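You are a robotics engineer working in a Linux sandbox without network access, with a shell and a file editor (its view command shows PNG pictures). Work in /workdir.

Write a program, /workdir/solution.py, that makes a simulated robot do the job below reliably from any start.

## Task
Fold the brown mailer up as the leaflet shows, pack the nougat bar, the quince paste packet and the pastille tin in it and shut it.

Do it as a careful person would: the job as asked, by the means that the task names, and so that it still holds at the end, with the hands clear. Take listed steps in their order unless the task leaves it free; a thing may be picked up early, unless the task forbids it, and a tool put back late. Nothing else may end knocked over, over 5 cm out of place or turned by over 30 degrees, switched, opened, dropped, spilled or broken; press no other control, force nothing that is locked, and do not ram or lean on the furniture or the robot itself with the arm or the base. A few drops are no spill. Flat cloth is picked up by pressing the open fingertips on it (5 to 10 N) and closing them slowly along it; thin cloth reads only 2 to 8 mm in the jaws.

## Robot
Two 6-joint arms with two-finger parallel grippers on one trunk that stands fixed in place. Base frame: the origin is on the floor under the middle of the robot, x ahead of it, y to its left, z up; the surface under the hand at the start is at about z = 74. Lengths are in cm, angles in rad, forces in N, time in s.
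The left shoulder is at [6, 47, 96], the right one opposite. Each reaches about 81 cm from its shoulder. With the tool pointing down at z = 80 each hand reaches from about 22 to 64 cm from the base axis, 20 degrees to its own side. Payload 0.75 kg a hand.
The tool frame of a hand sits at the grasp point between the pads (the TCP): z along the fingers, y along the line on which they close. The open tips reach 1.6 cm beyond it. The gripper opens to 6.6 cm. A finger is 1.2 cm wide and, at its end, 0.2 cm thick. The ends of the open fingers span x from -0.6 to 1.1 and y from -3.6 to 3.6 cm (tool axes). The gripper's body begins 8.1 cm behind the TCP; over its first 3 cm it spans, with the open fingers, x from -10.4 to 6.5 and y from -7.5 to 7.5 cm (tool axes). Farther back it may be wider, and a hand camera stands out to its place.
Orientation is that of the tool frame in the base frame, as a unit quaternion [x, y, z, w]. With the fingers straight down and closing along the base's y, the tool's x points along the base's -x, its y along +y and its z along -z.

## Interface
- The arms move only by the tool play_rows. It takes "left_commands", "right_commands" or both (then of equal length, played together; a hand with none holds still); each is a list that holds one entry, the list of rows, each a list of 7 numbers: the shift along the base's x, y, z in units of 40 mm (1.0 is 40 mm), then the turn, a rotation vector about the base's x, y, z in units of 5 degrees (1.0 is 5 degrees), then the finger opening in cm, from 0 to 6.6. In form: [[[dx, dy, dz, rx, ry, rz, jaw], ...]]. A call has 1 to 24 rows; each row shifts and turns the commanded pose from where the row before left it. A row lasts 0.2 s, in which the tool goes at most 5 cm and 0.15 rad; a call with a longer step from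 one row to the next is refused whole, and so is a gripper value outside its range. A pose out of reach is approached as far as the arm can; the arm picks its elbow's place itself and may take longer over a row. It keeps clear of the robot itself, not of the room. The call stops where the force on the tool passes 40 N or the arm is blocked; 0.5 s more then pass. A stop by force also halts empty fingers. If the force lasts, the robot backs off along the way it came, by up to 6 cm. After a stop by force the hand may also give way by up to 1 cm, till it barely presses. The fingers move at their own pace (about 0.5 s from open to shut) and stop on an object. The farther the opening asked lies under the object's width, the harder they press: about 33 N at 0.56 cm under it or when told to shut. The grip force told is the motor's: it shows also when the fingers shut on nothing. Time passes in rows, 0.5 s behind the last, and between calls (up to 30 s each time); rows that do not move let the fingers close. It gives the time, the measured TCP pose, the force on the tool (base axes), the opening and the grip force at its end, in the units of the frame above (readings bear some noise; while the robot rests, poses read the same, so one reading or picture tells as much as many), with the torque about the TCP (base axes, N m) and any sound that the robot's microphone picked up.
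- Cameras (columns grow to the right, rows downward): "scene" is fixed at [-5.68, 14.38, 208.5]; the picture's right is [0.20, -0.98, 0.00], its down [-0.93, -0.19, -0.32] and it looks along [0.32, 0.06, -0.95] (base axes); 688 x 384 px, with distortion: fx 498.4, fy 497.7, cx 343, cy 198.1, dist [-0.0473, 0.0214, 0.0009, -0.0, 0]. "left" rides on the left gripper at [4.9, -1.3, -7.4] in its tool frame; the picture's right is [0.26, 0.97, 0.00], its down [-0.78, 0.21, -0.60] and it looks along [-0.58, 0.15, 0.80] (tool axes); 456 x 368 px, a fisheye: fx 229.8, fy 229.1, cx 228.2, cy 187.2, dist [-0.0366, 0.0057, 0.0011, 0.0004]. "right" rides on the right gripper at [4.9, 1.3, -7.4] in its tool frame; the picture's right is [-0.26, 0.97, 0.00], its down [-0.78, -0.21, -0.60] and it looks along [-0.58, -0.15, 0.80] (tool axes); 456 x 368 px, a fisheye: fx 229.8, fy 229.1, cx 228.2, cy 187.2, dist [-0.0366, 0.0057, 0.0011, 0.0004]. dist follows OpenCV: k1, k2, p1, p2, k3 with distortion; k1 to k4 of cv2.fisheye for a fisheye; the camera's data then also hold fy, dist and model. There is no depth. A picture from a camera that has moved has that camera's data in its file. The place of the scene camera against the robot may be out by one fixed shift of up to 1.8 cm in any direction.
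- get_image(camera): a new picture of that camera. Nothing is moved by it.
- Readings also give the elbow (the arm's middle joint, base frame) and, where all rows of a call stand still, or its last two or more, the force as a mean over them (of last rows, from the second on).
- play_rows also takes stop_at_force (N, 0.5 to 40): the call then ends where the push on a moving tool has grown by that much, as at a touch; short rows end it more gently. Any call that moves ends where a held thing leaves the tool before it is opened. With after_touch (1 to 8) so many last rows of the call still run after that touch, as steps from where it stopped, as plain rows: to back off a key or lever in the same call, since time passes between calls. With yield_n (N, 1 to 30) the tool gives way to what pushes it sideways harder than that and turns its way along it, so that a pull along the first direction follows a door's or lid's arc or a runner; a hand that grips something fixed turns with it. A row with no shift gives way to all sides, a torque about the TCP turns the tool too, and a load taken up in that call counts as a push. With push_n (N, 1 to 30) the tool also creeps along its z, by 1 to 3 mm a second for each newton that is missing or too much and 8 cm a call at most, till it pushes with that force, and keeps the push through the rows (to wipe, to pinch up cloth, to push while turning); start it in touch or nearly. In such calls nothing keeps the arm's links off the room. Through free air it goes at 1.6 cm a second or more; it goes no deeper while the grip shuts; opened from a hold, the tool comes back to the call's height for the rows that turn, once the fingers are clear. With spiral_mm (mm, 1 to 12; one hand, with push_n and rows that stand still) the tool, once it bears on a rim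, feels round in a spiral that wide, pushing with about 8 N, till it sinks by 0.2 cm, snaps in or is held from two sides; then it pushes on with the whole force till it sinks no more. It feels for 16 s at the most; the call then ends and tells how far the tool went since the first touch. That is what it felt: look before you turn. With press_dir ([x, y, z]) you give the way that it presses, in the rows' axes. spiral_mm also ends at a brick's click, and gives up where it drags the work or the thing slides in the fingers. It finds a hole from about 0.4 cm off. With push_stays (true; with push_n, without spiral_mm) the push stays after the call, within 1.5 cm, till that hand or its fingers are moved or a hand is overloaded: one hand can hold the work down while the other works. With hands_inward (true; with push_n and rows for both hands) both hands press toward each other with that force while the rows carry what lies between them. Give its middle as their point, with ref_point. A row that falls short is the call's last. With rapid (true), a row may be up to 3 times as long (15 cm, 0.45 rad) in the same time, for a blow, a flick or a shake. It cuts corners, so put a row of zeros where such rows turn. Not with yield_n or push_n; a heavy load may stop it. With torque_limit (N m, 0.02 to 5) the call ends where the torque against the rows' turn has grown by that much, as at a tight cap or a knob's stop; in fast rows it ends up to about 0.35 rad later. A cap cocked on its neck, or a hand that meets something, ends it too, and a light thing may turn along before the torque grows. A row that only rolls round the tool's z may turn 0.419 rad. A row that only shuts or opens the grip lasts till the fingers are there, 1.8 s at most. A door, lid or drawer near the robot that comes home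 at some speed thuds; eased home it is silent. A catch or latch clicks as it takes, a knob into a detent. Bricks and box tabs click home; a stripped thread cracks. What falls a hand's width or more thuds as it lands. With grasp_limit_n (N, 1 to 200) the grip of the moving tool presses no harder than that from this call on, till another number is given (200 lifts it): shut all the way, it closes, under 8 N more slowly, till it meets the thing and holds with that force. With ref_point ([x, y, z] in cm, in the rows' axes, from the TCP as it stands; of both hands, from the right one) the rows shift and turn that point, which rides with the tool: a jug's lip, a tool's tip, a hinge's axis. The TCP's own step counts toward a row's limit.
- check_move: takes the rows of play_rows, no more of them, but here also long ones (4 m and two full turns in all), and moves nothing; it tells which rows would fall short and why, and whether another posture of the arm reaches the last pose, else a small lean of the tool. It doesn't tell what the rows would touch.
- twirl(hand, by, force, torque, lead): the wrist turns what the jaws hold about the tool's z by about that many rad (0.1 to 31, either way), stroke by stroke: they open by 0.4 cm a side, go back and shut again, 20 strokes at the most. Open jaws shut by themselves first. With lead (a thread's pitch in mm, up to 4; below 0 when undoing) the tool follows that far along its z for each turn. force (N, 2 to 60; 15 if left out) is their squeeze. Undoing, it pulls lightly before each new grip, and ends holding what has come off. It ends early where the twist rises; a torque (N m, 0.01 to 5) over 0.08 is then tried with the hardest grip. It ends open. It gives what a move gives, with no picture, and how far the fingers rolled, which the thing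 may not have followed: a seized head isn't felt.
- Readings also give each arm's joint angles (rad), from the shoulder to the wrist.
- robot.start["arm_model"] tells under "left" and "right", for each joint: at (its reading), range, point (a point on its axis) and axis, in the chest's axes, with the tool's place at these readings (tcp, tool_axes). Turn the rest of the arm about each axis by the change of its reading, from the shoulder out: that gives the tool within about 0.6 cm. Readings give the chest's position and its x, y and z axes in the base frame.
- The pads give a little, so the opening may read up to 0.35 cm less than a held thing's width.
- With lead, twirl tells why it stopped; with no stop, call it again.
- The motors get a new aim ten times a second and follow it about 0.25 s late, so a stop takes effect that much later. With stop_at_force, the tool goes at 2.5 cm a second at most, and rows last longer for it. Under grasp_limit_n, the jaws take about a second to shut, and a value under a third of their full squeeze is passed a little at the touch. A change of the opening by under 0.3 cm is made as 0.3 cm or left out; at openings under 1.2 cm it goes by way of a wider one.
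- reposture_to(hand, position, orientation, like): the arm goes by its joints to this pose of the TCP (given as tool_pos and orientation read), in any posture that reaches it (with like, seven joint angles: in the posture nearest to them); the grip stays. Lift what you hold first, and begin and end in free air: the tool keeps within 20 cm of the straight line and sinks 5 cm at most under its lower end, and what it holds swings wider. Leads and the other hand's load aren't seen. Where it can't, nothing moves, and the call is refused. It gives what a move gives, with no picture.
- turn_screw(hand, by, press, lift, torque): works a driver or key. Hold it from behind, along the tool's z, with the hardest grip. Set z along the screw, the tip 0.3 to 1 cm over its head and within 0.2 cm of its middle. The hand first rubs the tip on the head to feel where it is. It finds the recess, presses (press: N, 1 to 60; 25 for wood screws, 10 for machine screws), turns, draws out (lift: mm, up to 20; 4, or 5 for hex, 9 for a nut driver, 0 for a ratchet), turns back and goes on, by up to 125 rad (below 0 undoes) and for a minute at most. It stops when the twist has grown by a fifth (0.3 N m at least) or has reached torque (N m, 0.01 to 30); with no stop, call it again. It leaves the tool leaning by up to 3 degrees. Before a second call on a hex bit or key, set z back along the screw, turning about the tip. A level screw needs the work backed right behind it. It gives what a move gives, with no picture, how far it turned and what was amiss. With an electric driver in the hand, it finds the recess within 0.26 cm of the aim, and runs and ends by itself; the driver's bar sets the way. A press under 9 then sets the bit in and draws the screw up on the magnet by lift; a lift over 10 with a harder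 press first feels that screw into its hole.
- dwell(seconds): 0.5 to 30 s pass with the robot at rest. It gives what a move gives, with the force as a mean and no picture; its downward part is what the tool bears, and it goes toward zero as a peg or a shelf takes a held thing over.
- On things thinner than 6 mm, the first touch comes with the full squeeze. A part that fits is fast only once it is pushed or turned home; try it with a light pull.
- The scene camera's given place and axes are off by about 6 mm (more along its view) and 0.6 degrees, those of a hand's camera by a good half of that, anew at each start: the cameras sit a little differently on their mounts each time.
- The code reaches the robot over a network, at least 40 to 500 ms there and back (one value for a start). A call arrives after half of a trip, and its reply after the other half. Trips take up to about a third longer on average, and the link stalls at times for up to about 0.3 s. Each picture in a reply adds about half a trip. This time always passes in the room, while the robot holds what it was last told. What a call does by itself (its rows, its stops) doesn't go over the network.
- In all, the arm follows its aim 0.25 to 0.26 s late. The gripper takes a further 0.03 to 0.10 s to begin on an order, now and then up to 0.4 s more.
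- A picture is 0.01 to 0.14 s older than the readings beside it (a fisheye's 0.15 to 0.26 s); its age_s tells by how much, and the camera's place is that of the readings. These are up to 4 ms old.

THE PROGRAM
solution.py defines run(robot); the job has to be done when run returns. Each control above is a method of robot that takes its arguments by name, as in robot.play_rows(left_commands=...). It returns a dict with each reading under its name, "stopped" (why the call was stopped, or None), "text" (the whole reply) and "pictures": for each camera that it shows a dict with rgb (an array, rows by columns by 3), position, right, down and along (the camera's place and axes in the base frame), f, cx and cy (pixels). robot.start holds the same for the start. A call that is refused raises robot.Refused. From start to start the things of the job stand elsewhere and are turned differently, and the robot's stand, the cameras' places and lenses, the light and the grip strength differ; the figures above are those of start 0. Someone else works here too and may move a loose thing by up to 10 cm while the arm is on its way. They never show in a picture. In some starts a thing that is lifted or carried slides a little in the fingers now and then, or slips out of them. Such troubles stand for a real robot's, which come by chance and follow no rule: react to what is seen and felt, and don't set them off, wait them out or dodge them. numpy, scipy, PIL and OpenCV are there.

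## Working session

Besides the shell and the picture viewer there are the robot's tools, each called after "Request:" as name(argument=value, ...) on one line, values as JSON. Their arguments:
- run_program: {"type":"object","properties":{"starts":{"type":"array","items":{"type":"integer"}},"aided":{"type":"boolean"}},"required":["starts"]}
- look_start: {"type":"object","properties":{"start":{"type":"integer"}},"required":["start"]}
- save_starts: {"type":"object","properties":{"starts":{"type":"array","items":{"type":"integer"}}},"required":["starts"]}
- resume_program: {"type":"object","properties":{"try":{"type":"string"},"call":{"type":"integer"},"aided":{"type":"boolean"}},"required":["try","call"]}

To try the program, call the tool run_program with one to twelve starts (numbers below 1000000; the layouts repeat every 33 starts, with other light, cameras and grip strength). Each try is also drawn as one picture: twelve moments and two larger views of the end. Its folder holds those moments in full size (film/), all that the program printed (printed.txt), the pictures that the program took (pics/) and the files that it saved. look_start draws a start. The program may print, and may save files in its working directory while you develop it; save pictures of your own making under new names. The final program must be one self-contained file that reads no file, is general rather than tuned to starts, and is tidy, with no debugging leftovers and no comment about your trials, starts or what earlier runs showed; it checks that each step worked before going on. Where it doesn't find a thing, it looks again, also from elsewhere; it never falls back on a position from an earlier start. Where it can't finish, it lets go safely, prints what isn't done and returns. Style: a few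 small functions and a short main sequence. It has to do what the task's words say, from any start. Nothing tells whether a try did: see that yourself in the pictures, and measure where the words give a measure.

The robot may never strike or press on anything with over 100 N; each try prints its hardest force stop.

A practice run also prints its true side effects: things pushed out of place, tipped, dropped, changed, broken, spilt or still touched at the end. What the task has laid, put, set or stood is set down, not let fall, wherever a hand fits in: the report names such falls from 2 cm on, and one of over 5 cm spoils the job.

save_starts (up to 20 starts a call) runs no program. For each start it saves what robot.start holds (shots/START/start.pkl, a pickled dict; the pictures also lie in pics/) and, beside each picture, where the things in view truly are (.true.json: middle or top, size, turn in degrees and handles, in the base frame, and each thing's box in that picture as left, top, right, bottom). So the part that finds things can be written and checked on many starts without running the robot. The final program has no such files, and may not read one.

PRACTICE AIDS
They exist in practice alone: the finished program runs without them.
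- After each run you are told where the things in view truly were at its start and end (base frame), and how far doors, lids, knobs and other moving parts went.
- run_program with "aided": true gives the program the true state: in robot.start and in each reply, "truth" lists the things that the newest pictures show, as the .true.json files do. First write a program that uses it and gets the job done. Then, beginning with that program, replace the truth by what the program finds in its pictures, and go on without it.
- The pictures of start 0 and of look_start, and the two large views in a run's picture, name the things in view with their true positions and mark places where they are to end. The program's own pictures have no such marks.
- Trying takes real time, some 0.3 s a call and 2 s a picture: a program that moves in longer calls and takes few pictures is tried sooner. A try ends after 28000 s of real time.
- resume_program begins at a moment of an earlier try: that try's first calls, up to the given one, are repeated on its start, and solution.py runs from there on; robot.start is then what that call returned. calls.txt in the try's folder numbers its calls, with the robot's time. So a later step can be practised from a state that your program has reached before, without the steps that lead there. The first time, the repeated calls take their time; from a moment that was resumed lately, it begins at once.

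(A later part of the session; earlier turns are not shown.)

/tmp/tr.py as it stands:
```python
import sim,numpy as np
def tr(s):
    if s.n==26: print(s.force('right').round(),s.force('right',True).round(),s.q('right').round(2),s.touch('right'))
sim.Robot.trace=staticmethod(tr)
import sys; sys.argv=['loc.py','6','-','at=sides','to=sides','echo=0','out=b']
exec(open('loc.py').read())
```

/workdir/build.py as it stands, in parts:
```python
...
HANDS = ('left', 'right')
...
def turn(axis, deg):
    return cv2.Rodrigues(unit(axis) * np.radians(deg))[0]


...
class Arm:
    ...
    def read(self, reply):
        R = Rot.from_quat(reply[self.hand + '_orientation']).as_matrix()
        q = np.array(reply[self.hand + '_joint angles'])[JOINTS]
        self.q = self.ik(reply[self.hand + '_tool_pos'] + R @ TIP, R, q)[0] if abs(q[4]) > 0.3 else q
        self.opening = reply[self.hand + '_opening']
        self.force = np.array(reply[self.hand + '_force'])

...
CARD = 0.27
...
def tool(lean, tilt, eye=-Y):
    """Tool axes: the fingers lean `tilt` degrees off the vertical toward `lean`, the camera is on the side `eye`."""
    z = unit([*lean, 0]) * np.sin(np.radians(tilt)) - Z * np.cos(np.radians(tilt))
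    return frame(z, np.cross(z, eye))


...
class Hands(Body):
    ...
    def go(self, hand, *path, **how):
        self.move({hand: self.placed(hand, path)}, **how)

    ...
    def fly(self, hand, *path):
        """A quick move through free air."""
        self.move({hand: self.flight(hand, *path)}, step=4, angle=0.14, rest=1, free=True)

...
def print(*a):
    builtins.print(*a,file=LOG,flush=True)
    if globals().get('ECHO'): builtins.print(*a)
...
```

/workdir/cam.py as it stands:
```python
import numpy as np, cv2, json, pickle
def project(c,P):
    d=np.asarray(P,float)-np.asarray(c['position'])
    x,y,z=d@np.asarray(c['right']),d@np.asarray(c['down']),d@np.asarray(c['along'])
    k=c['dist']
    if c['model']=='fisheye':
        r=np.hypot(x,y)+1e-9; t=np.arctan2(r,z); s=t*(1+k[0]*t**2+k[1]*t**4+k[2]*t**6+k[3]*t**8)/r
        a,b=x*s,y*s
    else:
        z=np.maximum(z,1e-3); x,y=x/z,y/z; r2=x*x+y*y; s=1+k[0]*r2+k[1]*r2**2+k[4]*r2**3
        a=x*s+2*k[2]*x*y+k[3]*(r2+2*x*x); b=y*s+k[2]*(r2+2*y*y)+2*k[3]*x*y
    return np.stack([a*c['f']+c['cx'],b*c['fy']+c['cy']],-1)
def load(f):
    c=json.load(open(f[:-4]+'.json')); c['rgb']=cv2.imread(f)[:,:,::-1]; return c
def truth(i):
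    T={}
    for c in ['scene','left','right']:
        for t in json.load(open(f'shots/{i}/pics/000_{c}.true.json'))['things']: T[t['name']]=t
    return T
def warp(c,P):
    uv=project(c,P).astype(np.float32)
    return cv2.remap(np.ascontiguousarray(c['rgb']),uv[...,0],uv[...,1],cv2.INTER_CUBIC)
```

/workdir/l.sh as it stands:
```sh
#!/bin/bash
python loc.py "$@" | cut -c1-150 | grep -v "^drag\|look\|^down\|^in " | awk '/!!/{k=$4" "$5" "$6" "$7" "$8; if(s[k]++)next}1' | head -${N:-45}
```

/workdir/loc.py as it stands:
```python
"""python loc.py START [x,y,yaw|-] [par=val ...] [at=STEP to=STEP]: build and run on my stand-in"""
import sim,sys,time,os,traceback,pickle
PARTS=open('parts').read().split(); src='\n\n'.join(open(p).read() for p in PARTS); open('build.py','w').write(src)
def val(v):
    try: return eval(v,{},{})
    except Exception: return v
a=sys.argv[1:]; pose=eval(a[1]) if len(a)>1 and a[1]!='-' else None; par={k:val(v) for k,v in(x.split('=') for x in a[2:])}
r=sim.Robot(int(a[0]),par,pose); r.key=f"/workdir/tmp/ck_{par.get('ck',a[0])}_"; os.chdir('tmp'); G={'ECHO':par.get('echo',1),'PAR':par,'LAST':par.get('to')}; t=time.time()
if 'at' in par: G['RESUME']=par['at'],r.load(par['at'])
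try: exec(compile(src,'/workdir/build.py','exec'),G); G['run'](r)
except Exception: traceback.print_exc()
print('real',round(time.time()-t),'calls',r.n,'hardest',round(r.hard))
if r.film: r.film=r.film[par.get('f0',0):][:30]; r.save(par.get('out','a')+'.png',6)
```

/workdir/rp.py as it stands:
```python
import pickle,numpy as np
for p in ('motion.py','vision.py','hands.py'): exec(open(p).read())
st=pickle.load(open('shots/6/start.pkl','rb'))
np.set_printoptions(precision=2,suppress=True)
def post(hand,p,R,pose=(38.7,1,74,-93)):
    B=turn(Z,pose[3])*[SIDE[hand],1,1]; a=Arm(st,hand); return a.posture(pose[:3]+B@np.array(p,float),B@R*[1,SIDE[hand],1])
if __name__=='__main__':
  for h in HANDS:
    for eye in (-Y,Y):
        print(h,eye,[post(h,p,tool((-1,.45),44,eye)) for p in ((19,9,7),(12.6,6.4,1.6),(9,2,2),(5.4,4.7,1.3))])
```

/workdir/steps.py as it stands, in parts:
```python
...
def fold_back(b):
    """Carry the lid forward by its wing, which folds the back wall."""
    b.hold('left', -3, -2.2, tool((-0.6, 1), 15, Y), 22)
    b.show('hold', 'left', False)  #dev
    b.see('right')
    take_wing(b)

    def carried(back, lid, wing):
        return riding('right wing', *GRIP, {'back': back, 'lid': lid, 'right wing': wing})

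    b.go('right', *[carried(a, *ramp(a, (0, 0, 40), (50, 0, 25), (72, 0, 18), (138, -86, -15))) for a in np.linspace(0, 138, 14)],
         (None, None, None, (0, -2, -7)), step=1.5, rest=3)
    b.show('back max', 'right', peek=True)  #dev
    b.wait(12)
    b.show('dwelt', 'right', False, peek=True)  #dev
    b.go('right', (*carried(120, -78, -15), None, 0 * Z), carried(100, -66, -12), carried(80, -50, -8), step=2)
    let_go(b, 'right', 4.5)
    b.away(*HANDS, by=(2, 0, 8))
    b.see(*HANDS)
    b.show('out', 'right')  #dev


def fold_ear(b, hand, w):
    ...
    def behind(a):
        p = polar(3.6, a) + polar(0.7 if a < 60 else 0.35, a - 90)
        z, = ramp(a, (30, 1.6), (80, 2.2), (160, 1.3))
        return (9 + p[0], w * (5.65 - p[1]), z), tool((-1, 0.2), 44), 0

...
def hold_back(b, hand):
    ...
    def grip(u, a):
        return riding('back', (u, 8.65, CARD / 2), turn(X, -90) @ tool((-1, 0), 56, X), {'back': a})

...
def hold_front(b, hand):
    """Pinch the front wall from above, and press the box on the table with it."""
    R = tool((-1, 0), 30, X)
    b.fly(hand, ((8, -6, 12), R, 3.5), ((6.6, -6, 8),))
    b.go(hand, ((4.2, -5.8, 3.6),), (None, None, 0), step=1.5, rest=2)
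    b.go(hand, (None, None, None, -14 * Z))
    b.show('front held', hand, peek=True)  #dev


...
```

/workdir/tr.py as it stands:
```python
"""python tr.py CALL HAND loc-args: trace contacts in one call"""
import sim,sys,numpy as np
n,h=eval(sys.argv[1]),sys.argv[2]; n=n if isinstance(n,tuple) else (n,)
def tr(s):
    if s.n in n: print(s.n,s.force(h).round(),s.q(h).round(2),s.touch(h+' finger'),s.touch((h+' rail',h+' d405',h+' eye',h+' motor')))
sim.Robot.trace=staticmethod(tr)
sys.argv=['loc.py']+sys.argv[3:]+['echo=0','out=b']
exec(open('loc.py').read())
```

```bash
cd /workdir && cat sim.py; nproc; free -g
```

```text
"""My own MuJoCo stand-in for the robot and the mailer (guessed physics), to debug paths before a real try."""
import os; os.environ['OPENBLAS_NUM_THREADS']='1'; os.environ['OMP_NUM_THREADS']='1'
import pickle,sys,copy,time,numpy as np,mujoco,cv2
from scipy.spatial.transform import Rotation as Rot
from cam import truth
G={}; exec(open('/workdir/motion.py').read(),G); exec(open('/workdir/vision.py').read(),G)
Arm,PANELS,CREASES,TIP,JOINTS,turn,frame=(G[k] for k in 'Arm PANELS CREASES TIP JOINTS turn frame'.split())
KP=np.array([350,265,227,60,60,30.]); FR=KP*G['SLACK']; HANDS=('left','right')
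GOODS={'nougat bar':(.06,'.75 .62 .12'),'quince paste packet':(.05,'.9 .4 .16'),'pastille tin':(.05,'.36 .24 .6')}
PAR=dict(soft=.7,my=0.55,fric=.1,rho=0.045,top=178,mu=0.45,muf=1.0,neg=-120,roll=100)
f=lambda a,s=1:' '.join(f'{v*s:.6g}' for v in np.ravel(a))
quat=lambda R:f(np.roll(Rot.from_matrix(R).as_quat(),1))
def xml(start,T,par):
    A='';B='';ACT='';EQ=''
    for sg in(-1,1):
        A+=f'<mesh name="fin{sg}" vertex="{f([(x,sg*y,z) for z,xs,ys in((1.6,(-.15,.95),(0,.15)),(-3.4,(-1.8,1.9),(.4,2.5)),(-5,(-2.3,2.9),(.5,2.9)),(-8.1,(-3.2,2.5),(.8,3.6))) for x in xs for y in ys],.01)}"/>'
    for h in HANDS:
        a=Arm(start,h); s=''; tcp=a.tip0-a.R0@TIP; prev=np.zeros(3); col='contype="2" conaffinity="1" rgba=".2 .2 .21 1" mass="0" margin="0"'
        for j in range(6):
            s+=f'<body pos="{f(a.points[j]-prev,.01)}" gravcomp="1"><inertial pos="0 0 0" mass=".4" diaginertia=".002 .002 .002"/><joint name="{h}{j}" axis="{f(a.axes[j])}" ref="{a.q0[j]}" armature="{KP[j]*6e-4}" damping="{KP[j]*.1}" frictionloss="{FR[j]}" solreffriction=".004 1" solimpfriction=".999 .9999 .001"/>'; prev=a.points[j]
            if j in(1,3,4): s+=f'<geom name="{h} link{j}" type="capsule" size=".03" fromto="{f(a.points[j-(j==3)]-prev,.01)} {f(a.points[j+1]-prev,.01)}" {col}/>'
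            ACT+=f'<position name="{h}{j}" joint="{h}{j}" kp="{KP[j]}"/>'
        s+=f'<body name="{h}" pos="{f(tcp-prev,.01)}" quat="{quat(a.R0)}" gravcomp="1"><geom name="{h} rail" type="box" size=".02 .074 .014" pos="-.008 0 -.095" {col}/><geom name="{h} motor" type="box" size=".028 .03 .03" pos="0 0 -.125" {col}/><geom name="{h} d405" type="box" size=".04 .022 .016" pos="-.064 0 -.098" {col}/><geom name="{h} eye" type="box" size=".017 .02 .014" pos=".048 {.013*(1 if h=="right" else -1)} -.095" {col} group="3"/>'
        for sg in(-1,1):
            s+=f'<body gravcomp="1"><inertial pos="0 0 0" mass=".05" diaginertia="1e-4 1e-4 1e-4"/><joint name="{h}f{sg}" type="slide" axis="0 {sg} 0" armature=".5" damping="150" range="-.001 .034"/><geom name="{h} finger{sg}" type="mesh" mesh="fin{sg}" {col} friction="{par["muf"]}" condim="4"/></body>'
        EQ+=f'<joint joint1="{h}f1" joint2="{h}f-1" solref=".003 1" solimp=".99 .999 .001"/>'; ACT+=f'<position name="{h}f" joint="{h}f1" kp="23000" forcerange="-66 66"/>'
        B+=s+'</body>'*7
    def panel(n,origin):
        nonlocal A
        p,o=PANELS[n]; here=np.array([*o[0],.135]) if p else np.zeros(3); area=cv2.contourArea(o.astype(np.float32)); L=np.linalg.norm(o[1]-o[0]); MY=par['my']*L/100; K=MY/.26
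        attr=f'name="{n}" mass="{area*par["rho"]/1000}" rgba=".68 .56 .39 1" friction="{par["mu"]}" contype="1" conaffinity="1"'
        if len(o)==4 and 'inner' not in n or n=='tuck': g=f'<geom type="box" pos="{f(np.r_[(o.max(0)+o.min(0))/2,.135]-here,.01)}" size="{f(np.r_[(o.max(0)-o.min(0))/2,.135],.01)}" {attr} {"group=%r"%"3" if n=="tuck" else ""}/>'
        else: g=f'<geom type="mesh" mesh="{n}" {attr}/>'
        A+=f'<mesh name="{n}" vertex="{f([np.r_[q,w]-here for q in o for w in(0,.27)],.01)}"/>'
        if n=='tuck': g+='<geom type="mesh" mesh="tuck" contype="0" conaffinity="0" mass="0" rgba=".68 .56 .39 1"/>'
        kids=''.join(panel(c,here) for c in PANELS if PANELS[c][0]==n)
        if not p: return g+kids
        hi=par['roll'] if n.endswith((' top',' inner')) else par['top']
        return f'<body name="{n}" pos="{f(here-origin,.01)}"><joint name="{n}" axis="{f([*(o[1]-o[0]),0])}" stiffness="{K}" damping="{MY*.12}" armature="1e-5" frictionloss="{MY*par["fric"]}" solreffriction=".004 1" solimpfriction=".9999 .9999 .001" range="{f(np.radians([par["neg"],hi]))}" solreflimit=".004 1" solimplimit=".99 .999 .001"/>{g}{kids}</body>'
    m=T['brown mailer']; B+=f'<body name="base" pos="{f([*m["centre"][:2],74],.01)}" quat="{quat(turn([0,0,1],m["yaw"]))}"><freejoint name="base"/>{panel("base",None)}</body>'
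    for s,sg in(('left',-1),('right',1)): EQ+=f'<connect name="{s} tab" site1="{s} a" site2="{s} b" active="false" solref=".02 1"/>'; B=B.replace(f'<joint name="{s} inner"',f'<site name="{s} a" pos="{sg*.0642} {-sg*.054} 0"/><joint name="{s} inner"').replace('<freejoint name="base"/>',f'<freejoint name="base"/><site name="{s} b" pos="{sg*.0867} 0 .00225"/>')
    for n,(ms,c) in GOODS.items():
        t=T[n]; B+=f'<body name="{n}" pos="{f(t["centre"],.01)}" quat="{quat(turn([0,0,1],t["yaw"]))}"><freejoint name="{n}"/><geom name="{n}" type="box" size="{f(t["size"],.005)}" mass="{ms}" rgba="{c} 1" friction=".5" contype="1" conaffinity="1"/></body>'
    return f'''<mujoco><compiler angle="radian"/><option timestep=".001" integrator="implicitfast" cone="elliptic" impratio="10"/><default><geom solref=".003 1" solimp=".98 .999 .001" friction=".3"/></default><asset>{A}</asset><worldbody>
    <geom name="table" type="plane" size="2 2 .1" pos="0 0 .74" rgba=".58 .58 .6 1" contype="1" conaffinity="1"/><geom name="platform" type="box" size=".2 .6 .03" pos="-.04 0 .803" rgba=".18 .18 .19 1" contype="0" conaffinity="0"/>{B}</worldbody><equality>{EQ}</equality><actuator>{ACT}</actuator></mujoco>'''
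RAYS={}
def rays(c):
    key=(c['model'],c['f'],c['cx'])
    if key not in RAYS:
        H,W=c['rgb'].shape[:2]; u,v=np.meshgrid(np.arange(W),np.arange(H)); K=np.array([[c['f'],0,c['cx']],[0,c['fy'],c['cy']],[0,0,1]])
        if c['model']=='fisheye':
            a,b=(u-c['cx'])/c['f'],(v-c['cy'])/c['fy']; r=np.hypot(a,b)+1e-9; t=r.copy(); k=c['dist']
            for _ in range(8): t=r/np.polyval([k[3],k[2],k[1],k[0],1],t*t)
            RAYS[key]=np.dstack([a/r*np.sin(t),b/r*np.sin(t),np.cos(t)]),r<1.0
        else:
            p=cv2.undistortPoints(np.dstack([u,v]).reshape(-1,1,2).astype(float),K,np.array(c['dist'])).reshape(H,W,2); RAYS[key]=np.dstack([p,0*u+1]),u>=0
    return RAYS[key]
class Robot:
    class Refused(Exception): pass
    def __init__(s,i,par={},pose=None,seed=0,pics=True):
        st=pickle.load(open(f'/workdir/shots/{i%33}/start.pkl','rb')); T=truth(i%33); s.par={**PAR,**par}; s.rng=r=np.random.default_rng(i+seed)
        for n in GOODS: T.setdefault(n,dict(truth(0)[n],centre=[60,-20,74.8]))
        if pose:
            T['brown mailer'].update(centre=[pose[0],pose[1],74.1],yaw=pose[2])
            for n,c in zip(GOODS,((30,52),(28,-45),(42,50))): T[n].update(centre=[*c,74.8])
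        s.m=m=mujoco.MjModel.from_xml_string(xml(st,T,s.par)); s.d=d=mujoco.MjData(m); s.arm={h:Arm(st,h) for h in HANDS}; s.st=st; s.pics=pics
        s.qi={h:[m.joint(f'{h}{j}').qposadr[0] for j in range(6)] for h in HANDS}; s.ci=np.array([m.joint(n).qposadr[0] for n in CREASES]); s.ji=np.array([m.joint(n).id for n in CREASES]); s.K0=m.jnt_stiffness[s.ji].copy(); s.top=np.array([np.zeros(len(CREASES)),np.full(len(CREASES),.26)])
        s.zero={h:r.normal(size=6)*np.radians([.4,.2,.3,.6,1.5,.8]) for h in HANDS}; s.mount={h:r.normal(size=3)*[.3,.22,.4] for h in HANDS}; s.scene=r.normal(size=6)*[.7,.7,.7,.006,.006,.006]
        s.cmd={};s.qc={};s.jaw={};s.cam={};s.stay={h:None for h in HANDS}; s.film=[]; s.warned=set(); s.n=0; s.hard=0
        for h,a in s.arm.items():
            s.qc[h]=a.q.copy(); p,R,_=a.fk(a.q); s.cmd[h]=(p-R@TIP,R); s.jaw[h]=6.6; d.qpos[s.qi[h]]=a.q+s.zero[h]
            for sg in(-1,1): d.joint(f'{h}f{sg}').qpos=.033
            c=st['pictures'][h]; s.cam[h]=(c['position']-s.cmd[h][0])@R,R.T@np.array([c[k] for k in('right','down','along')]).T
        s.run(.3); s.start={**st,**s.rep(),'pictures':{c:s.picture(c) for c in('left','right','scene')}}
    def store(s,name,mark):
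        d=s.d; pickle.dump((mark,{k:getattr(d,k).copy() for k in('qpos','qvel','ctrl','eq_active','qacc_warmstart')},d.time,s.top,s.cmd,s.qc,s.jaw),open(s.key+name+'.pkl','wb'))
    def load(s,name):
        mark,D,s.d.time,s.top,s.cmd,s.qc,s.jaw=pickle.load(open(s.key+name+'.pkl','rb'))
        for k,v in D.items(): getattr(s.d,k)[:]=v
        s.crease(); mujoco.mj_forward(s.m,s.d); return mark
    def crease(s):
        q=s.d.qpos[s.ci]; ref,lim=s.top; need=np.maximum(.21,abs(q)*.4+np.minimum(.24,.1+abs(q)*.13)); y=(abs(q-ref)>need)&((q*ref<0)|(abs(q)>abs(ref))); ref[y]=np.clip(ref,q-need,q+need)[y]; lim[y]=np.maximum(lim,need)[y]
        slow=np.maximum(.21,need-.17); y=(abs(q-ref)>slow)&(abs(q)>abs(ref))&(q*ref>=0); ref[y]+=(np.clip(ref,q-slow,q+slow)-ref)[y]*.01/6
        K=s.K0*(.26/lim)**s.par['soft']; s.m.qpos_spring[s.ci]=ref; s.m.jnt_stiffness[s.ji]=K; s.m.dof_frictionloss[s.m.jnt_dofadr[s.ji]]=K*np.minimum(.08,lim*.25)
    def q(s,h): return s.d.qpos[s.qi[h]]-s.zero[h]
    def force(s,h,real=False):
        p,R,J=s.arm[h].fk(s.q(h)); J=J.copy(); J[:3]=(J[:3]+np.cross(J[3:].T,-R@TIP).T)/100
        tau=s.d.qfrc_constraint[s.qi[h]]
        tau=np.sign(tau)*np.maximum(abs(tau)-FR*1.05,0)+(0 if real else .7*np.clip(tau,-FR,FR))
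        return np.linalg.solve(J@J.T+np.diag([0,0,0,1,1,1])*1e-3+1e-6*np.eye(6),J@tau)[:3]
    def run(s,t):
        m,d=s.m,s.d
        for _ in range(round(t/.02)):
            for h in HANDS:
                i=m.actuator(f'{h}0').id; goal=s.qc[h]+s.zero[h]; d.ctrl[i:i+6]=goal if d.time==0 else d.ctrl[i:i+6]+(goal-d.ctrl[i:i+6])*.17
                j=(s.jaw[h]-.56*(s.jaw[h]<.05))/200; d.ctrl[i+6]=j if d.time==0 else d.ctrl[i+6]+np.clip(j-d.ctrl[i+6],-.0014,.0014)
                if s.jaw[h]<.05 and d.joint(f'{h}f1').qpos[0]<.0002: d.ctrl[i+6]=0
            mujoco.mj_step(m,d,10); s.crease(); mujoco.mj_step(m,d,10); s.crease()
            for side in HANDS:
                e=m.equality(side+' tab').id
                if not d.eq_active[e] and np.linalg.norm(d.site(side+' a').xpos-d.site(side+' b').xpos)<.003: d.eq_active[e]=1; s.sound+=' a click'
        for c in d.contact:
            a,b=sorted([m.geom(c.geom1).name,m.geom(c.geom2).name],key=lambda n:not n.endswith(('rail','motor','d405','eye','link1','link3','link4')))
            if a.endswith(('rail','motor','d405','eye','link1','link3','link4')) and c.dist<0: s.warn(f'{a} touches {b}')
    sound=''; trace=None
    def touch(s,prefix):
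        out={}; w=np.zeros(6); b=s.d.body('base'); B=b.xmat.reshape(3,3)
        for i,c in enumerate(s.d.contact):
            n=[s.m.geom(c.geom1).name,s.m.geom(c.geom2).name]
            for k in(0,1):
                if n[k].startswith(prefix):
                    mujoco.mj_contactForce(s.m,s.d,i,w); F=(c.frame.reshape(3,3).T@w[:3])*(1 if k==0 else -1); o=out.setdefault(n[1-k],[np.zeros(3),None]); o[0]+=F@B; o[1]=((c.pos-b.xpos)*100)@B
        return ' '.join(f'{n}:{F.round(1)}@{p.round(2)}' for n,(F,p) in out.items())
    def warn(s,w):
        if (w,s.n//3) not in s.warned: s.warned.add((w,s.n//3)); print(f'   !! call {s.n}: {w}')
    def clear(s):
        m=s.m; P=lambda h:[m.geom(f'{h} {n}').id for n in('rail','motor','d405','eye','finger1','finger-1','link3','link4')]
        for A,B,w in((P('left'),P('right'),'hands'),(P('left')+P('right'),[m.geom('platform').id],'platform')):
            x,a,b=min((mujoco.mj_geomDistance(m,s.d,a,b,.04,None),a,b) for a in A for b in B)
            if x<.03: s.warn(f'near {m.geom(a).name} / {m.geom(b).name} {int(x*100)}')
    def aim(s,h,p,R):
        a=s.arm[h]; q,miss=a.ik(p+R@TIP,R,s.qc[h])
        if miss>.1 or not a.allows(q): s.warn(f'{h} out of reach {q.round(2)}'); return False
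        if abs(q-s.qc[h]).max()>.25: s.warn(f'{h} fast joints {q.round(2)}')
        s.qc[h]=q; s.cmd[h]=(p,R); return True
    def play_rows(s,left_commands=None,right_commands=None,push_n=None,press_dir=None,push_stays=False,grasp_limit_n=None,**kw):
        rows={h:r[0] for h,r in zip(HANDS,(left_commands,right_commands)) if r}; s.n+=1; s.sound=''; stopped=None; text=''
        for h in rows:
            s.stay[h]=None
            if grasp_limit_n: s.m.actuator(f'{h}f').forcerange[0]=-2*min(33,grasp_limit_n)
        def creep(h):
            R=s.cmd[h][1]; w=np.array(press_dir if press_dir is not None else R[:,2],float); w/=np.linalg.norm(w); F=-s.force(h,True)@w
            return w*(max(.16,push_n*.02) if abs(F)<.5 else np.clip((push_n-F)*.02,-.25,.25)),F
        for _ in range(30 if push_n else 0):
            c={h:creep(h) for h in rows}
            if all(F>.7*push_n for _,F in c.values()): break
            for h in rows: s.aim(h,s.cmd[h][0]+c[h][0],s.cmd[h][1])
            s.run(.1)
        for k in range(len(next(iter(rows.values())))):
            for half in range(2):
                for h,r in rows.items():
                    row=np.array(r[k]); p,R=s.cmd[h]; p=p+row[:3]*2; s.jaw[h]=row[6]; assert np.linalg.norm(row[:3])<=1.2501 and np.linalg.norm(row[3:6])*5<=8.6
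                    if push_n: p=p+creep(h)[0]
                    if not s.aim(h,p,Rot.from_rotvec(np.radians(row[3:6])*2.5).as_matrix()@R): text='out of reach'
                s.run(.1)
                if s.trace and half: s.trace(s)
            s.clear(); F=max(np.linalg.norm(s.force(h)) for h in rows); s.hard=max(s.hard,F)
            if F>40: stopped=f'force in row {k}'; s.warn(stopped)
            if stopped or text:
                for h in (HANDS if stopped else rows): s.qc[h]=s.q(h); p,R,_=s.arm[h].fk(s.qc[h]); s.cmd[h]=(p-R@TIP,R)
                break
        s.run(.8); return s.rep(stopped,text+s.sound)
    def dwell(s,seconds): s.run(seconds); return s.rep()
    def truth(s):
        d=s.d; out=[]
        for n,name in [('base','brown mailer')]+[(n,n) for n in GOODS]:
            b=d.body(n); R=b.xmat.reshape(3,3); out.append(dict(name=name,centre=[round(float(v),1) for v in b.xpos*100+R[:,2]*.135*(n=='base')],yaw=np.degrees(np.arctan2(R[1,0],R[0,0])),tilt=np.degrees(np.arccos(min(1,R[2,2])))))
        for n in CREASES:
            name={'front':'front wall','back':'back wall','tuck':'tuck flap'}.get(n,n).replace('outer','outer wall').replace(' top',' wall top').replace('inner','inner wall').replace('wing','lid wing')
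            out.append(dict(name='brown mailer '+name,now=float(np.degrees(d.joint(n).qpos[0]))))
        return out
    def rep(s,stopped=None,text=''):
        r=dict(time_s=round(s.d.time,1),text=text,stopped=stopped,truth=s.truth(),pictures={})
        for h,a in s.arm.items():
            p,R,_=a.fk(s.q(h)); q=np.zeros(7); q[JOINTS]=s.q(h); o=s.d.joint(f'{h}f1').qpos[0]*200
            r.update({h+'_tool_pos':p-R@TIP,h+'_orientation':Rot.from_matrix(R).as_quat(),h+'_joint angles':q.round(3),h+'_opening':round(max(0,o),2),h+'_force':s.force(h),h+'_grasp_force':min(33,max(0,(o-s.jaw[h])*59))})
        return r
    def render(s,eye,D,groups=(1,1,1,0,0,0)):
        H,W=D.shape[:2]; n=H*W; g=np.zeros(n,np.int32); dist=np.zeros(n); nm=np.zeros(3*n)
        mujoco.mj_multiRay(s.m,s.d,np.array(eye)/100,np.ascontiguousarray(D).ravel(),np.array(groups,np.uint8),True,-1,g,dist,nm,n,5.)
        nm=nm.reshape(n,3); L=np.array([.35,-.45,.82]); shade=.62+.2*nm[:,2]+.28*np.maximum(nm@L,0)
        return (np.where(g[:,None]<0,.7,s.m.geom_rgba[g,:3]*shade[:,None])*255).reshape(H,W,3)
    def picture(s,name):
        c=dict(s.st['pictures'][name]); D,ok=rays(c)
        if name=='scene': eye=np.array(c['position'])+s.scene[:3]; A=Rot.from_rotvec(s.scene[3:]).as_matrix()@np.array([c[k] for k in('right','down','along')]).T
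        else:
            p,R,_=s.arm[name].fk(s.q(name)); c['position']=p-R@TIP+R@s.cam[name][0]; c['right'],c['down'],c['along']=(R@s.cam[name][1]).T
            b=s.d.body(name); R=b.xmat.reshape(3,3); eye=b.xpos*100+R@(s.cam[name][0]+s.mount[name]+[0,0,.0]); A=R@s.cam[name][1]
        c['rgb']=(s.render(eye,D@A.T)*ok[...,None]+s.rng.normal(size=D.shape)*2).clip(0,255).astype(np.uint8); return c
    def get_image(s,camera): s.n+=1; s.run(.2); return {**s.rep(),'pictures':{camera:s.picture(camera)}}
    def snap(s,tag,eye=(38,-34,30),at=(5,0,6),zoom=1.0):
        b=s.d.body('base'); R=b.xmat.reshape(3,3); B=turn([0,0,1],np.degrees(np.arctan2(R[1,0],R[0,0]))); z=B@(np.array(at)-eye); z=z/np.linalg.norm(z); x=np.cross(z,[0,0,1]); x/=np.linalg.norm(x)
        u,v=np.meshgrid(np.linspace(-.4,.4,300)/zoom,np.linspace(-.32,.32,240)/zoom); im=s.render(b.xpos*100+B@eye,z+u[...,None]*x+v[...,None]*np.cross(z,x),(1,1,1,1,0,0))
        im=im.clip(0,255).astype(np.uint8); im[cv2.Canny(im,12,30)>0]//=2; im=np.ascontiguousarray(im[:,:,::-1]); cv2.putText(im,tag[:34],(3,12),0,.42,(0,0,160),1); s.film.append(im)
    def save(s,path,cols=5):
        F=s.film+[s.film[0]*0]*(-len(s.film)%cols); cv2.imwrite(path,np.vstack([np.hstack(F[k:k+cols]) for k in range(0,len(F),cols)]))
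if __name__=='__main__':
    t=time.time(); r=Robot(0,pose=(35,0,-90)); print(time.time()-t); t=time.time(); r.run(5); print(time.time()-t); r.snap('a'); print(time.time()-t)
    cv2.imwrite('tmp/a.png',np.hstack([r.start['pictures']['right']['rgb'][:,:,::-1],r.start['pictures']['scene']['rgb'][:368,:,::-1],cv2.resize(r.film[0],(460,368))])); print(r.truth()[:6])
2
               total        used        free      shared  buff/cache   available
Mem:               3           0           3           0           0           3
Swap:              0           0           0
```

View /workdir/start0/pics/000_scene.png

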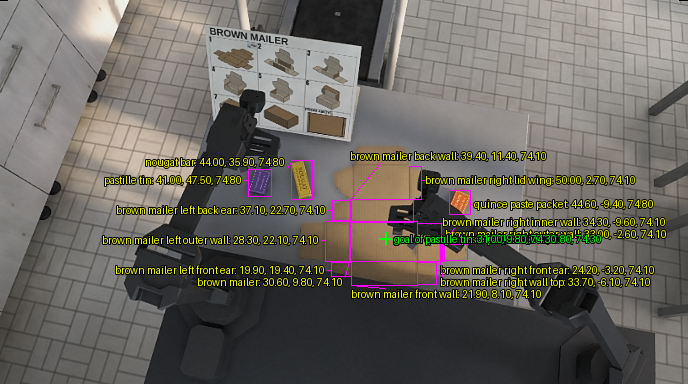

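```bash
cd /workdir && python - <<'E'
s=open('steps.py').read()
s=s.replace("(138, -86, -15))) for a in np.linspace(0, 138, 14)],\n         (None, None, None, (0, -2, -7))","(136, -82, -15))) for a in np.linspace(0, 136, 14)],\n         (None, None, None, (0, -2, -6))")
s=s.replace("carried(120, -78, -15)","carried(120, -76, -15)")
s=s.replace("return (9 + p[0], w * (5.65 - p[1]), z), tool((-1, 0.2), 44), 0","return (9 + p[0], w * (5.65 - p[1]), z), tool((-1, 0.33 + 0.12 * w), 44, w * Y), 0")
s=s.replace("(u, 8.65, CARD / 2), turn(X, -90) @ tool((-1, 0), 56, X)","(u, 8.0, CARD / 2), turn(X, -90) @ tool((-1, 0), 62, X)")
s=s.replace("R = tool((-1, 0), 30, X)\n    b.fly(hand, ((8, -6, 12), R, 3.5), ((6.6, -6, 8),))\n    b.go(hand, ((4.2, -5.8, 3.6),)","R = tool((-1, 0), 38, X)\n    b.fly(hand, ((8.5, -6, 12), R, 3.5), ((7.2, -6, 8),))\n    b.go(hand, ((3.8, -5.8, 3.8),)")
open('steps.py','w').write(s)
E
time N=170 ./l.sh 6 - f0=12
```

```text
== place 0 0
calib [0.04 0.31 0.   0.34] [ 0.05  0.09 -0.2  -0.02  1.3   1.  ] [ 0.46  0.99 -0.84  0.21  0.57 -0.81]
   !! call 12: force in row 5
FAILED a move was stopped: force in row 5
failed r box[ -2.3 -11.2  -2.9] 
time 19.9
real 5 calls 12 hardest 40Traceback (most recent call last):
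  File "/workdir/loc.py", line 13, in <module>
    if r.film: r.film=r.film[par.get('f0',0):][:30]; r.save(par.get('out','a')+'.png',6)
                                                     ~~~~~~^^^^^^^^^^^^^^^^^^^^^^^^^^^^^
  File "/workdir/sim.py", line 186, in save
    F=s.film+[s.film[0]*0]*(-len(s.film)%cols); cv2.imwrite(path,np.vstack([np.hstack(F[k:k+cols]) for k in range(0,len(F),cols)]))
              ~~~~~~^^^
IndexError: list index out of range

real	0m6.134s
user	0m5.810s
sys	0m0.135s
```

```bash
cd /workdir && ls -t tmp/ck_* | head -20; python tr.py 12 right 6 - to=place; python tr.py 12 left 6 - to=place; python -c "
from cam import truth
T=truth(6)
for n in ('brown mailer','quince paste packet','nougat bar','pastille tin'): print(n,T[n]['centre'],T[n]['yaw'])"
```

```text
tmp/ck_6_place.pkl
tmp/ck_6_rroll.pkl
tmp/ck_6_pinch.pkl
tmp/ck_6_last.pkl
tmp/ck_6_free.pkl
tmp/ck_6_lroll.pkl
tmp/ck_6_lwall.pkl
tmp/ck_6_lears.pkl
tmp/ck_6_switch.pkl
tmp/ck_6_rwall.pkl
tmp/ck_6_rears.pkl
tmp/ck_6_back.pkl
tmp/ck_6_front.pkl
tmp/ck_6_crease.pkl
tmp/ck_6_sides.pkl
tmp/ck_6_lflap.pkl
tmp/ck_6_square.pkl
tmp/ck_x_last.pkl
tmp/ck_x_t4.pkl
tmp/ck_x_t3.pkl
12 [-2.  1.  7.] [1.   0.67 1.59 0.09 0.56 1.03]  
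12 [-2.  1.  7.] [1.   0.69 1.59 0.09 0.55 1.03]  
12 [-2.  0.  7.] [1.   0.7  1.59 0.09 0.54 1.03]  
12 [-2. -1. 11.] [1.   0.7  1.59 0.09 0.54 1.03] right outer:[-1.   0.3 -7.5]@[14.38 -0.57  0.27] 
12 [ 7. 14. -6.] [1.   0.69 1.61 0.1  0.52 1.02] right outer:[ 0.9 -0.1 -0.9]@[14.39 -0.57  0.27] 
12 [10. 19.  3.] [0.99 0.67 1.67 0.1  0.49 1.01] right outer:[  1.9  -1.1 -13.5]@[14.42 -0.58  0.27] 
   !! call 12: force in row 5
real 7 calls 12 hardest 40
12 [-1. -2. 11.] [ 0.47  0.34  2.27  0.65  0.37 -0.19]  
12 [-1. -2. 11.] [ 0.47  0.37  2.27  0.7   0.34 -0.24]  
12 [-1. -2. 11.] [ 0.47  0.39  2.27  0.72  0.33 -0.26]  
12 [-1. -1. 18.] [ 0.47  0.39  2.27  0.72  0.33 -0.27] left outer:[ 1.5  0.9 -7.4]@[-14.11  -0.58   0.27] 
12 [-8. 13. 22.] [ 0.48  0.39  2.27  0.71  0.33 -0.25] left outer:[  5.9   0.2 -13. ]@[-14.09  -0.58   0.27] 
12 [-8. 23. 33.] [ 0.51  0.4   2.25  0.69  0.32 -0.2 ] left outer:[ 14.9   0.6 -23.2]@[-14.07  -0.58   0.27] 
   !! call 12: force in row 5
real 5 calls 12 hardest 40
brown mailer [34.0, 12.4, 74.1] -94.0
quince paste packet [24.4, -17.4, 74.8] -137.0
nougat bar [26.1, 46.5, 74.8] 12.0
pastille tin [40.6, 44.3, 74.8] 46.0
```

```bash
cd /workdir && time N=170 ./l.sh 6 31.5,0,-97 f0=12
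```

```text
== place 0 0
calib [0.2  0.13 0.   0.17] [ 0.2   0.49 -0.84 -0.1   1.62  1.11] [ 0.3   0.85 -0.54  0.19  0.51 -0.73]
== sides 10 15
  crease left inner (4, 18)
   touch jaw 6.64 out -0.04 z -0.01 F [13. -7. 11.]  
   shut jaw 6.25 out 0.02 z -0.01 F [15. -8. 18.]  
   top jaw 6.17 out -2.07 z 4.65 F [16. -9. 16.]  Li=43
off l  Li=15
  crease right inner (4, 18)
   touch jaw 6.63 out 0.01 z -0.08 F [14. -3. 11.]  
   shut jaw 6.23 out -0.01 z -0.09 F [15. -3. 17.]  
   top jaw 6.17 out -2.00 z 4.55 F [18. -5. 16.]  Ri=43
off r  Ri=16
  crease right wing (4, 18)
   touch jaw 6.62 out 0.00 z -0.13 F [15. -8.  9.]  
   shut jaw 6.24 out -0.00 z -0.13 F [18. -9. 16.]  
   top jaw 5.87 out -1.46 z 3.50 F [ 30. -14.  16.]  Rw=40
off r  Rw=9
== crease 42 78
  crease front (12, 26, 0.8)
   !! call 54: near right rail / platform 0
   touch jaw 6.62 out -0.42 z -0.14 F [ 10. -10.   8.] box[-0.6 -0.  -0.4] 
   shut jaw 6.22 out -0.00 z -0.14 F [ 11. -12.  16.] box[-0.6 -0.  -0.4] 
   top jaw 5.76 out -2.00 z 4.25 F [ 15. -17.  27.] box[-0.7 -0.  -0.5] F=42
off r  F=10
== front 60 110
hold l F [-1.  3. 22.]  
front 95 r  F=92
   !! call 65: near left finger-1 / right finger-1 2
   !! call 65: near left rail / right finger-1 0
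front max 152 r e [-0.1 -0.2  0.5] F [ 10. -13.  18.]  F=147 Rfe=-8 Lfe=-8
dwelt r e [-0.1 -0.2  0.4] F [  9. -13.  18.]  
out r  F=88 Rfe=-3 Lfe=-3
== back 72 147
hold l F [ 4. -1. 28.]  F=79
under r F [ 14. -23.   7.]  Rw=32
pinch r  B=4 lid=-4 Rw=36
back max r F [  1. -10.  15.]  B=140 lid=-87 Rw=-17
dwelt r e [ 0.1 -0.4 -0.5] F [ 2. -8. 13.]  
out r  B=77 lid=-48 Rw=-9
== rears 93 199
hold l F [ 4. -2. 26.]  
   !! call 96: right d405 touches right front ear
   !! call 96: force in row 17
FAILED a move was stopped: force in row 17
failed r box[0.3 0.1 1.7] F=85 B=69 Rbe=153
time 219.9
real 45 calls 96 hardest 45
real	0m46.800s
user	0m46.740s
sys	0m0.075s
```

```bash
cd /workdir && sed -i 's/tool((-1, 0.33 + 0.12 \* w), 44, w \* Y), 0/tool((-1, PAR.get("ly",.2) if w>0 else .2), PAR.get("tl",44) if w>0 else 44, PAR.get("ey",(0,-1,0)) if w>0 else -Y), 0/' steps.py && for v in "ly=.45 tl=50" "ly=.2 tl=44 ey=(0,1,0)" "ly=.0 tl=44 ey=(0,1,0)" "ly=.35 tl=56"; do echo $v; N=30 ./l.sh 6 31.5,0,-97 at=rears to=rears $v; done; python - <<'E'
exec(open('rp.py').read().split("if __name__")[0])
for h in HANDS:
  for ly,tl,eye in ((.45,50,-Y),(.2,44,Y),(0,44,Y),(.35,56,-Y),(.2,44,-Y)):
    print(h,ly,tl,eye,[post(h,p,tool((-1,ly),tl,eye)) for p in ((19,9,7),(12.6,6.4,1.6),(5.4,4.7,1.3))])
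E
```

```text
ly=.45 tl=50
== rears 93 199
hold l F [ 4. -2. 26.]  
ear r  B=71 Rbe=170
ear r  F=72 Rfe=163 Rbe=94
out r  F=79 Rfe=89
== rwall 103 226
time 226.3
real 5 calls 10 hardest 25
ly=.2 tl=44 ey=(0,1,0)
== rears 93 199
hold l F [ 4. -2. 26.]  
ear r  B=72 Rbe=171
ear r  F=72 Rfe=163 Rbe=94
out r  F=79 Rfe=90
== rwall 105 240
time 239.9
real 7 calls 12 hardest 25
ly=.0 tl=44 ey=(0,1,0)
== rears 93 199
hold l F [ 4. -2. 26.]  
ear r  B=72 Rbe=171
ear r  F=72 Rfe=163 Rbe=94
out r  F=79 Rfe=90
== rwall 105 236
time 236.1
real 6 calls 12 hardest 25
ly=.35 tl=56
== rears 93 199
hold l F [ 4. -2. 26.]  
   !! call 4: right rail touches right inner
ear r  B=71 Ri=11 Rbe=170
ear r  F=72 Rfe=163 Rbe=94
out r  F=79 Rfe=90
== rwall 103 226
time 226.5
real 4 calls 10 hardest 25
left 0.45 50 [-0. -1. -0.] [array([ 0.31,  0.54,  1.94,  1.55,  0.64, -0.92]), array([ 0.49,  0.69,  1.93,  1.91,  0.56, -1.18]), array([ 0.67,  0.73,  1.83,  2.05,  0.45, -1.16])]
left 0.2 44 [0. 1. 0.] [array([0.31, 0.57, 1.8 , 1.15, 0.75, 2.58]), array([0.47, 0.7 , 1.8 , 1.39, 0.61, 2.43]), array([0.64, 0.75, 1.71, 1.42, 0.52, 2.55])]
left 0 44 [0. 1. 0.] [array([0.28, 0.64, 1.67, 1.01, 0.93, 2.7 ]), array([0.44, 0.75, 1.68, 1.18, 0.77, 2.61]), array([0.6 , 0.8 , 1.6 , 1.21, 0.69, 2.73])]
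left 0.35 56 [-0. -1. -0.] [array([ 0.26,  0.6 ,  1.92,  1.6 ,  0.79, -0.98]), array([ 0.44,  0.74,  1.91,  1.91,  0.72, -1.19]), array([ 0.62,  0.78,  1.83,  2.06,  0.62, -1.19])]
left 0.2 44 [-0. -1. -0.] [array([ 0.3 ,  0.59,  1.77,  1.12,  0.77, -0.54]), array([ 0.46,  0.71,  1.77,  1.35,  0.62, -0.68]), array([ 0.63,  0.76,  1.68,  1.38,  0.53, -0.56])]
right 0.45 50 [-0. -1. -0.] [array([ 0.39,  0.49,  2.05,  1.8 ,  0.54, -1.05]), array([ 0.58,  0.66,  1.99,  2.21,  0.49, -1.34]), array([ 0.74,  0.73,  1.84,  2.34,  0.38, -1.32])]
right 0.2 44 [0. 1. 0.] [array([0.37, 0.51, 1.93, 1.3 , 0.63, 2.54]), array([0.54, 0.67, 1.88, 1.58, 0.51, 2.37]), array([0.7 , 0.74, 1.73, 1.56, 0.41, 2.54])]
right 0 44 [0. 1. 0.] [array([0.33, 0.56, 1.82, 1.12, 0.79, 2.68]), array([0.5 , 0.71, 1.78, 1.32, 0.66, 2.59]), array([0.65, 0.78, 1.64, 1.31, 0.58, 2.75])]
right 0.35 56 [-0. -1. -0.] [array([ 0.34,  0.54,  2.05,  1.84,  0.7 , -1.11]), array([ 0.52,  0.71,  1.99,  2.18,  0.67, -1.32]), array([ 0.7 ,  0.77,  1.85,  2.32,  0.55, -1.31])]
right 0.2 44 [-0. -1. -0.] [array([ 0.36,  0.52,  1.9 ,  1.27,  0.64, -0.57]), array([ 0.53,  0.68,  1.85,  1.54,  0.52, -0.74]), array([ 0.69,  0.75,  1.71,  1.51,  0.42, -0.56])]
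```

```bash
cd /workdir && python - <<'E'
import re
s=open('steps.py').read()
s=re.sub(r'tool\(\(-1, PAR.get\("ly".*else -Y\), 0','tool((-1, 0.32 + 0.12 * w), 47 + 3 * w), 0',s)
open('steps.py','w').write(s)
E
grep -n "0.32 + 0.12" steps.py; time N=170 ./l.sh 6 31.5,0,-97 at=rears
```

```text
168:        return (9 + p[0], w * (5.65 - p[1]), z), tool((-1, 0.32 + 0.12 * w), 47 + 3 * w), 0
== rears 93 199
hold l F [ 4. -2. 26.]  
ear r  B=71 Rbe=170
ear r  F=72 Rfe=163 Rbe=94
out r  F=79 Rfe=89
== rwall 103 226
   !! call 12: near left d405 / right d405 2
nudge r  F=92
nudged r  F=88
swung r  Ro=54 Rt=17 Ri=41
under r  Ro=25 Rt=7 Ri=24
pushed r e [ 0.6  0.1 -0.1] F [ 21. -10.  13.]  Ro=91 Rfe=98
back r  Ro=57 Rfe=89
== pinch 111 252
astride l t3 Ro=53
upright l F [-5. 15. -4.]  B=90 lid=-53
held r  
== rroll 120 271
roll r box[ 0.3 -0.2  3.3]t3 Ro=82 Ri=21
roll r box[ 0.4 -0.3  3.6] Ro=91 Rt=45 Ri=42
roll r e [-0.2  0.4  0.7] F [16. -6.  9.] box[ 0.4 -0.3  3.6] Rt=97 Ri=66 Rbe=91
TEXT [' a click']
pinch 0.92 r e [-0.3  0.4  1.1] F [19. -8. 13.] box[ 0.4 -0.3  3.4] Rt=86 Ri=95
== switch 124 280
rolled r  Ri=92
front held r F [ 5. -1. 22.]  
switched l F [-3. 14. -3.]  B=87 Ri=89
== lears 141 308
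ear l box[-0.3  0.4  2.2] Lbe=162
   !! call 51: left eye touches left front ear
ear l e [0.7 1.  0.2] F [ 8. 15. -5.] box[ 0.4  0.1 -2.3] Rt=88 Lfe=161 Lbe=90
out l  lid=-50 Lfe=88
== lwall 149 328
swung l  Lo=53 Lt=17 Li=40
under l  Lo=24 Lt=6 Li=23
pushed l  Lo=91
back l  B=85 Lo=54
== lroll 154 343
roll l  Lo=80 Li=20
roll l box[0.  0.4 1.1] Lo=91 Lt=44 Li=43
   !! call 64: near left rail / right d405 2
roll l e [-0.3  0.3  0.5] box[0.1 0.4 0.7] Lt=96 Li=69
TEXT [' a click']
pinch 0.87 l e [-0.5  0.5  0.9] box[0.  0.5 1.1] Lt=86 Li=95
== free 158 352
free r  F=84 lid=-53 Li=92
== last 171 371
time 371.1
real 46 calls 78 hardest 28
real	0m47.500s
user	0m47.381s
sys	0m0.121s
```

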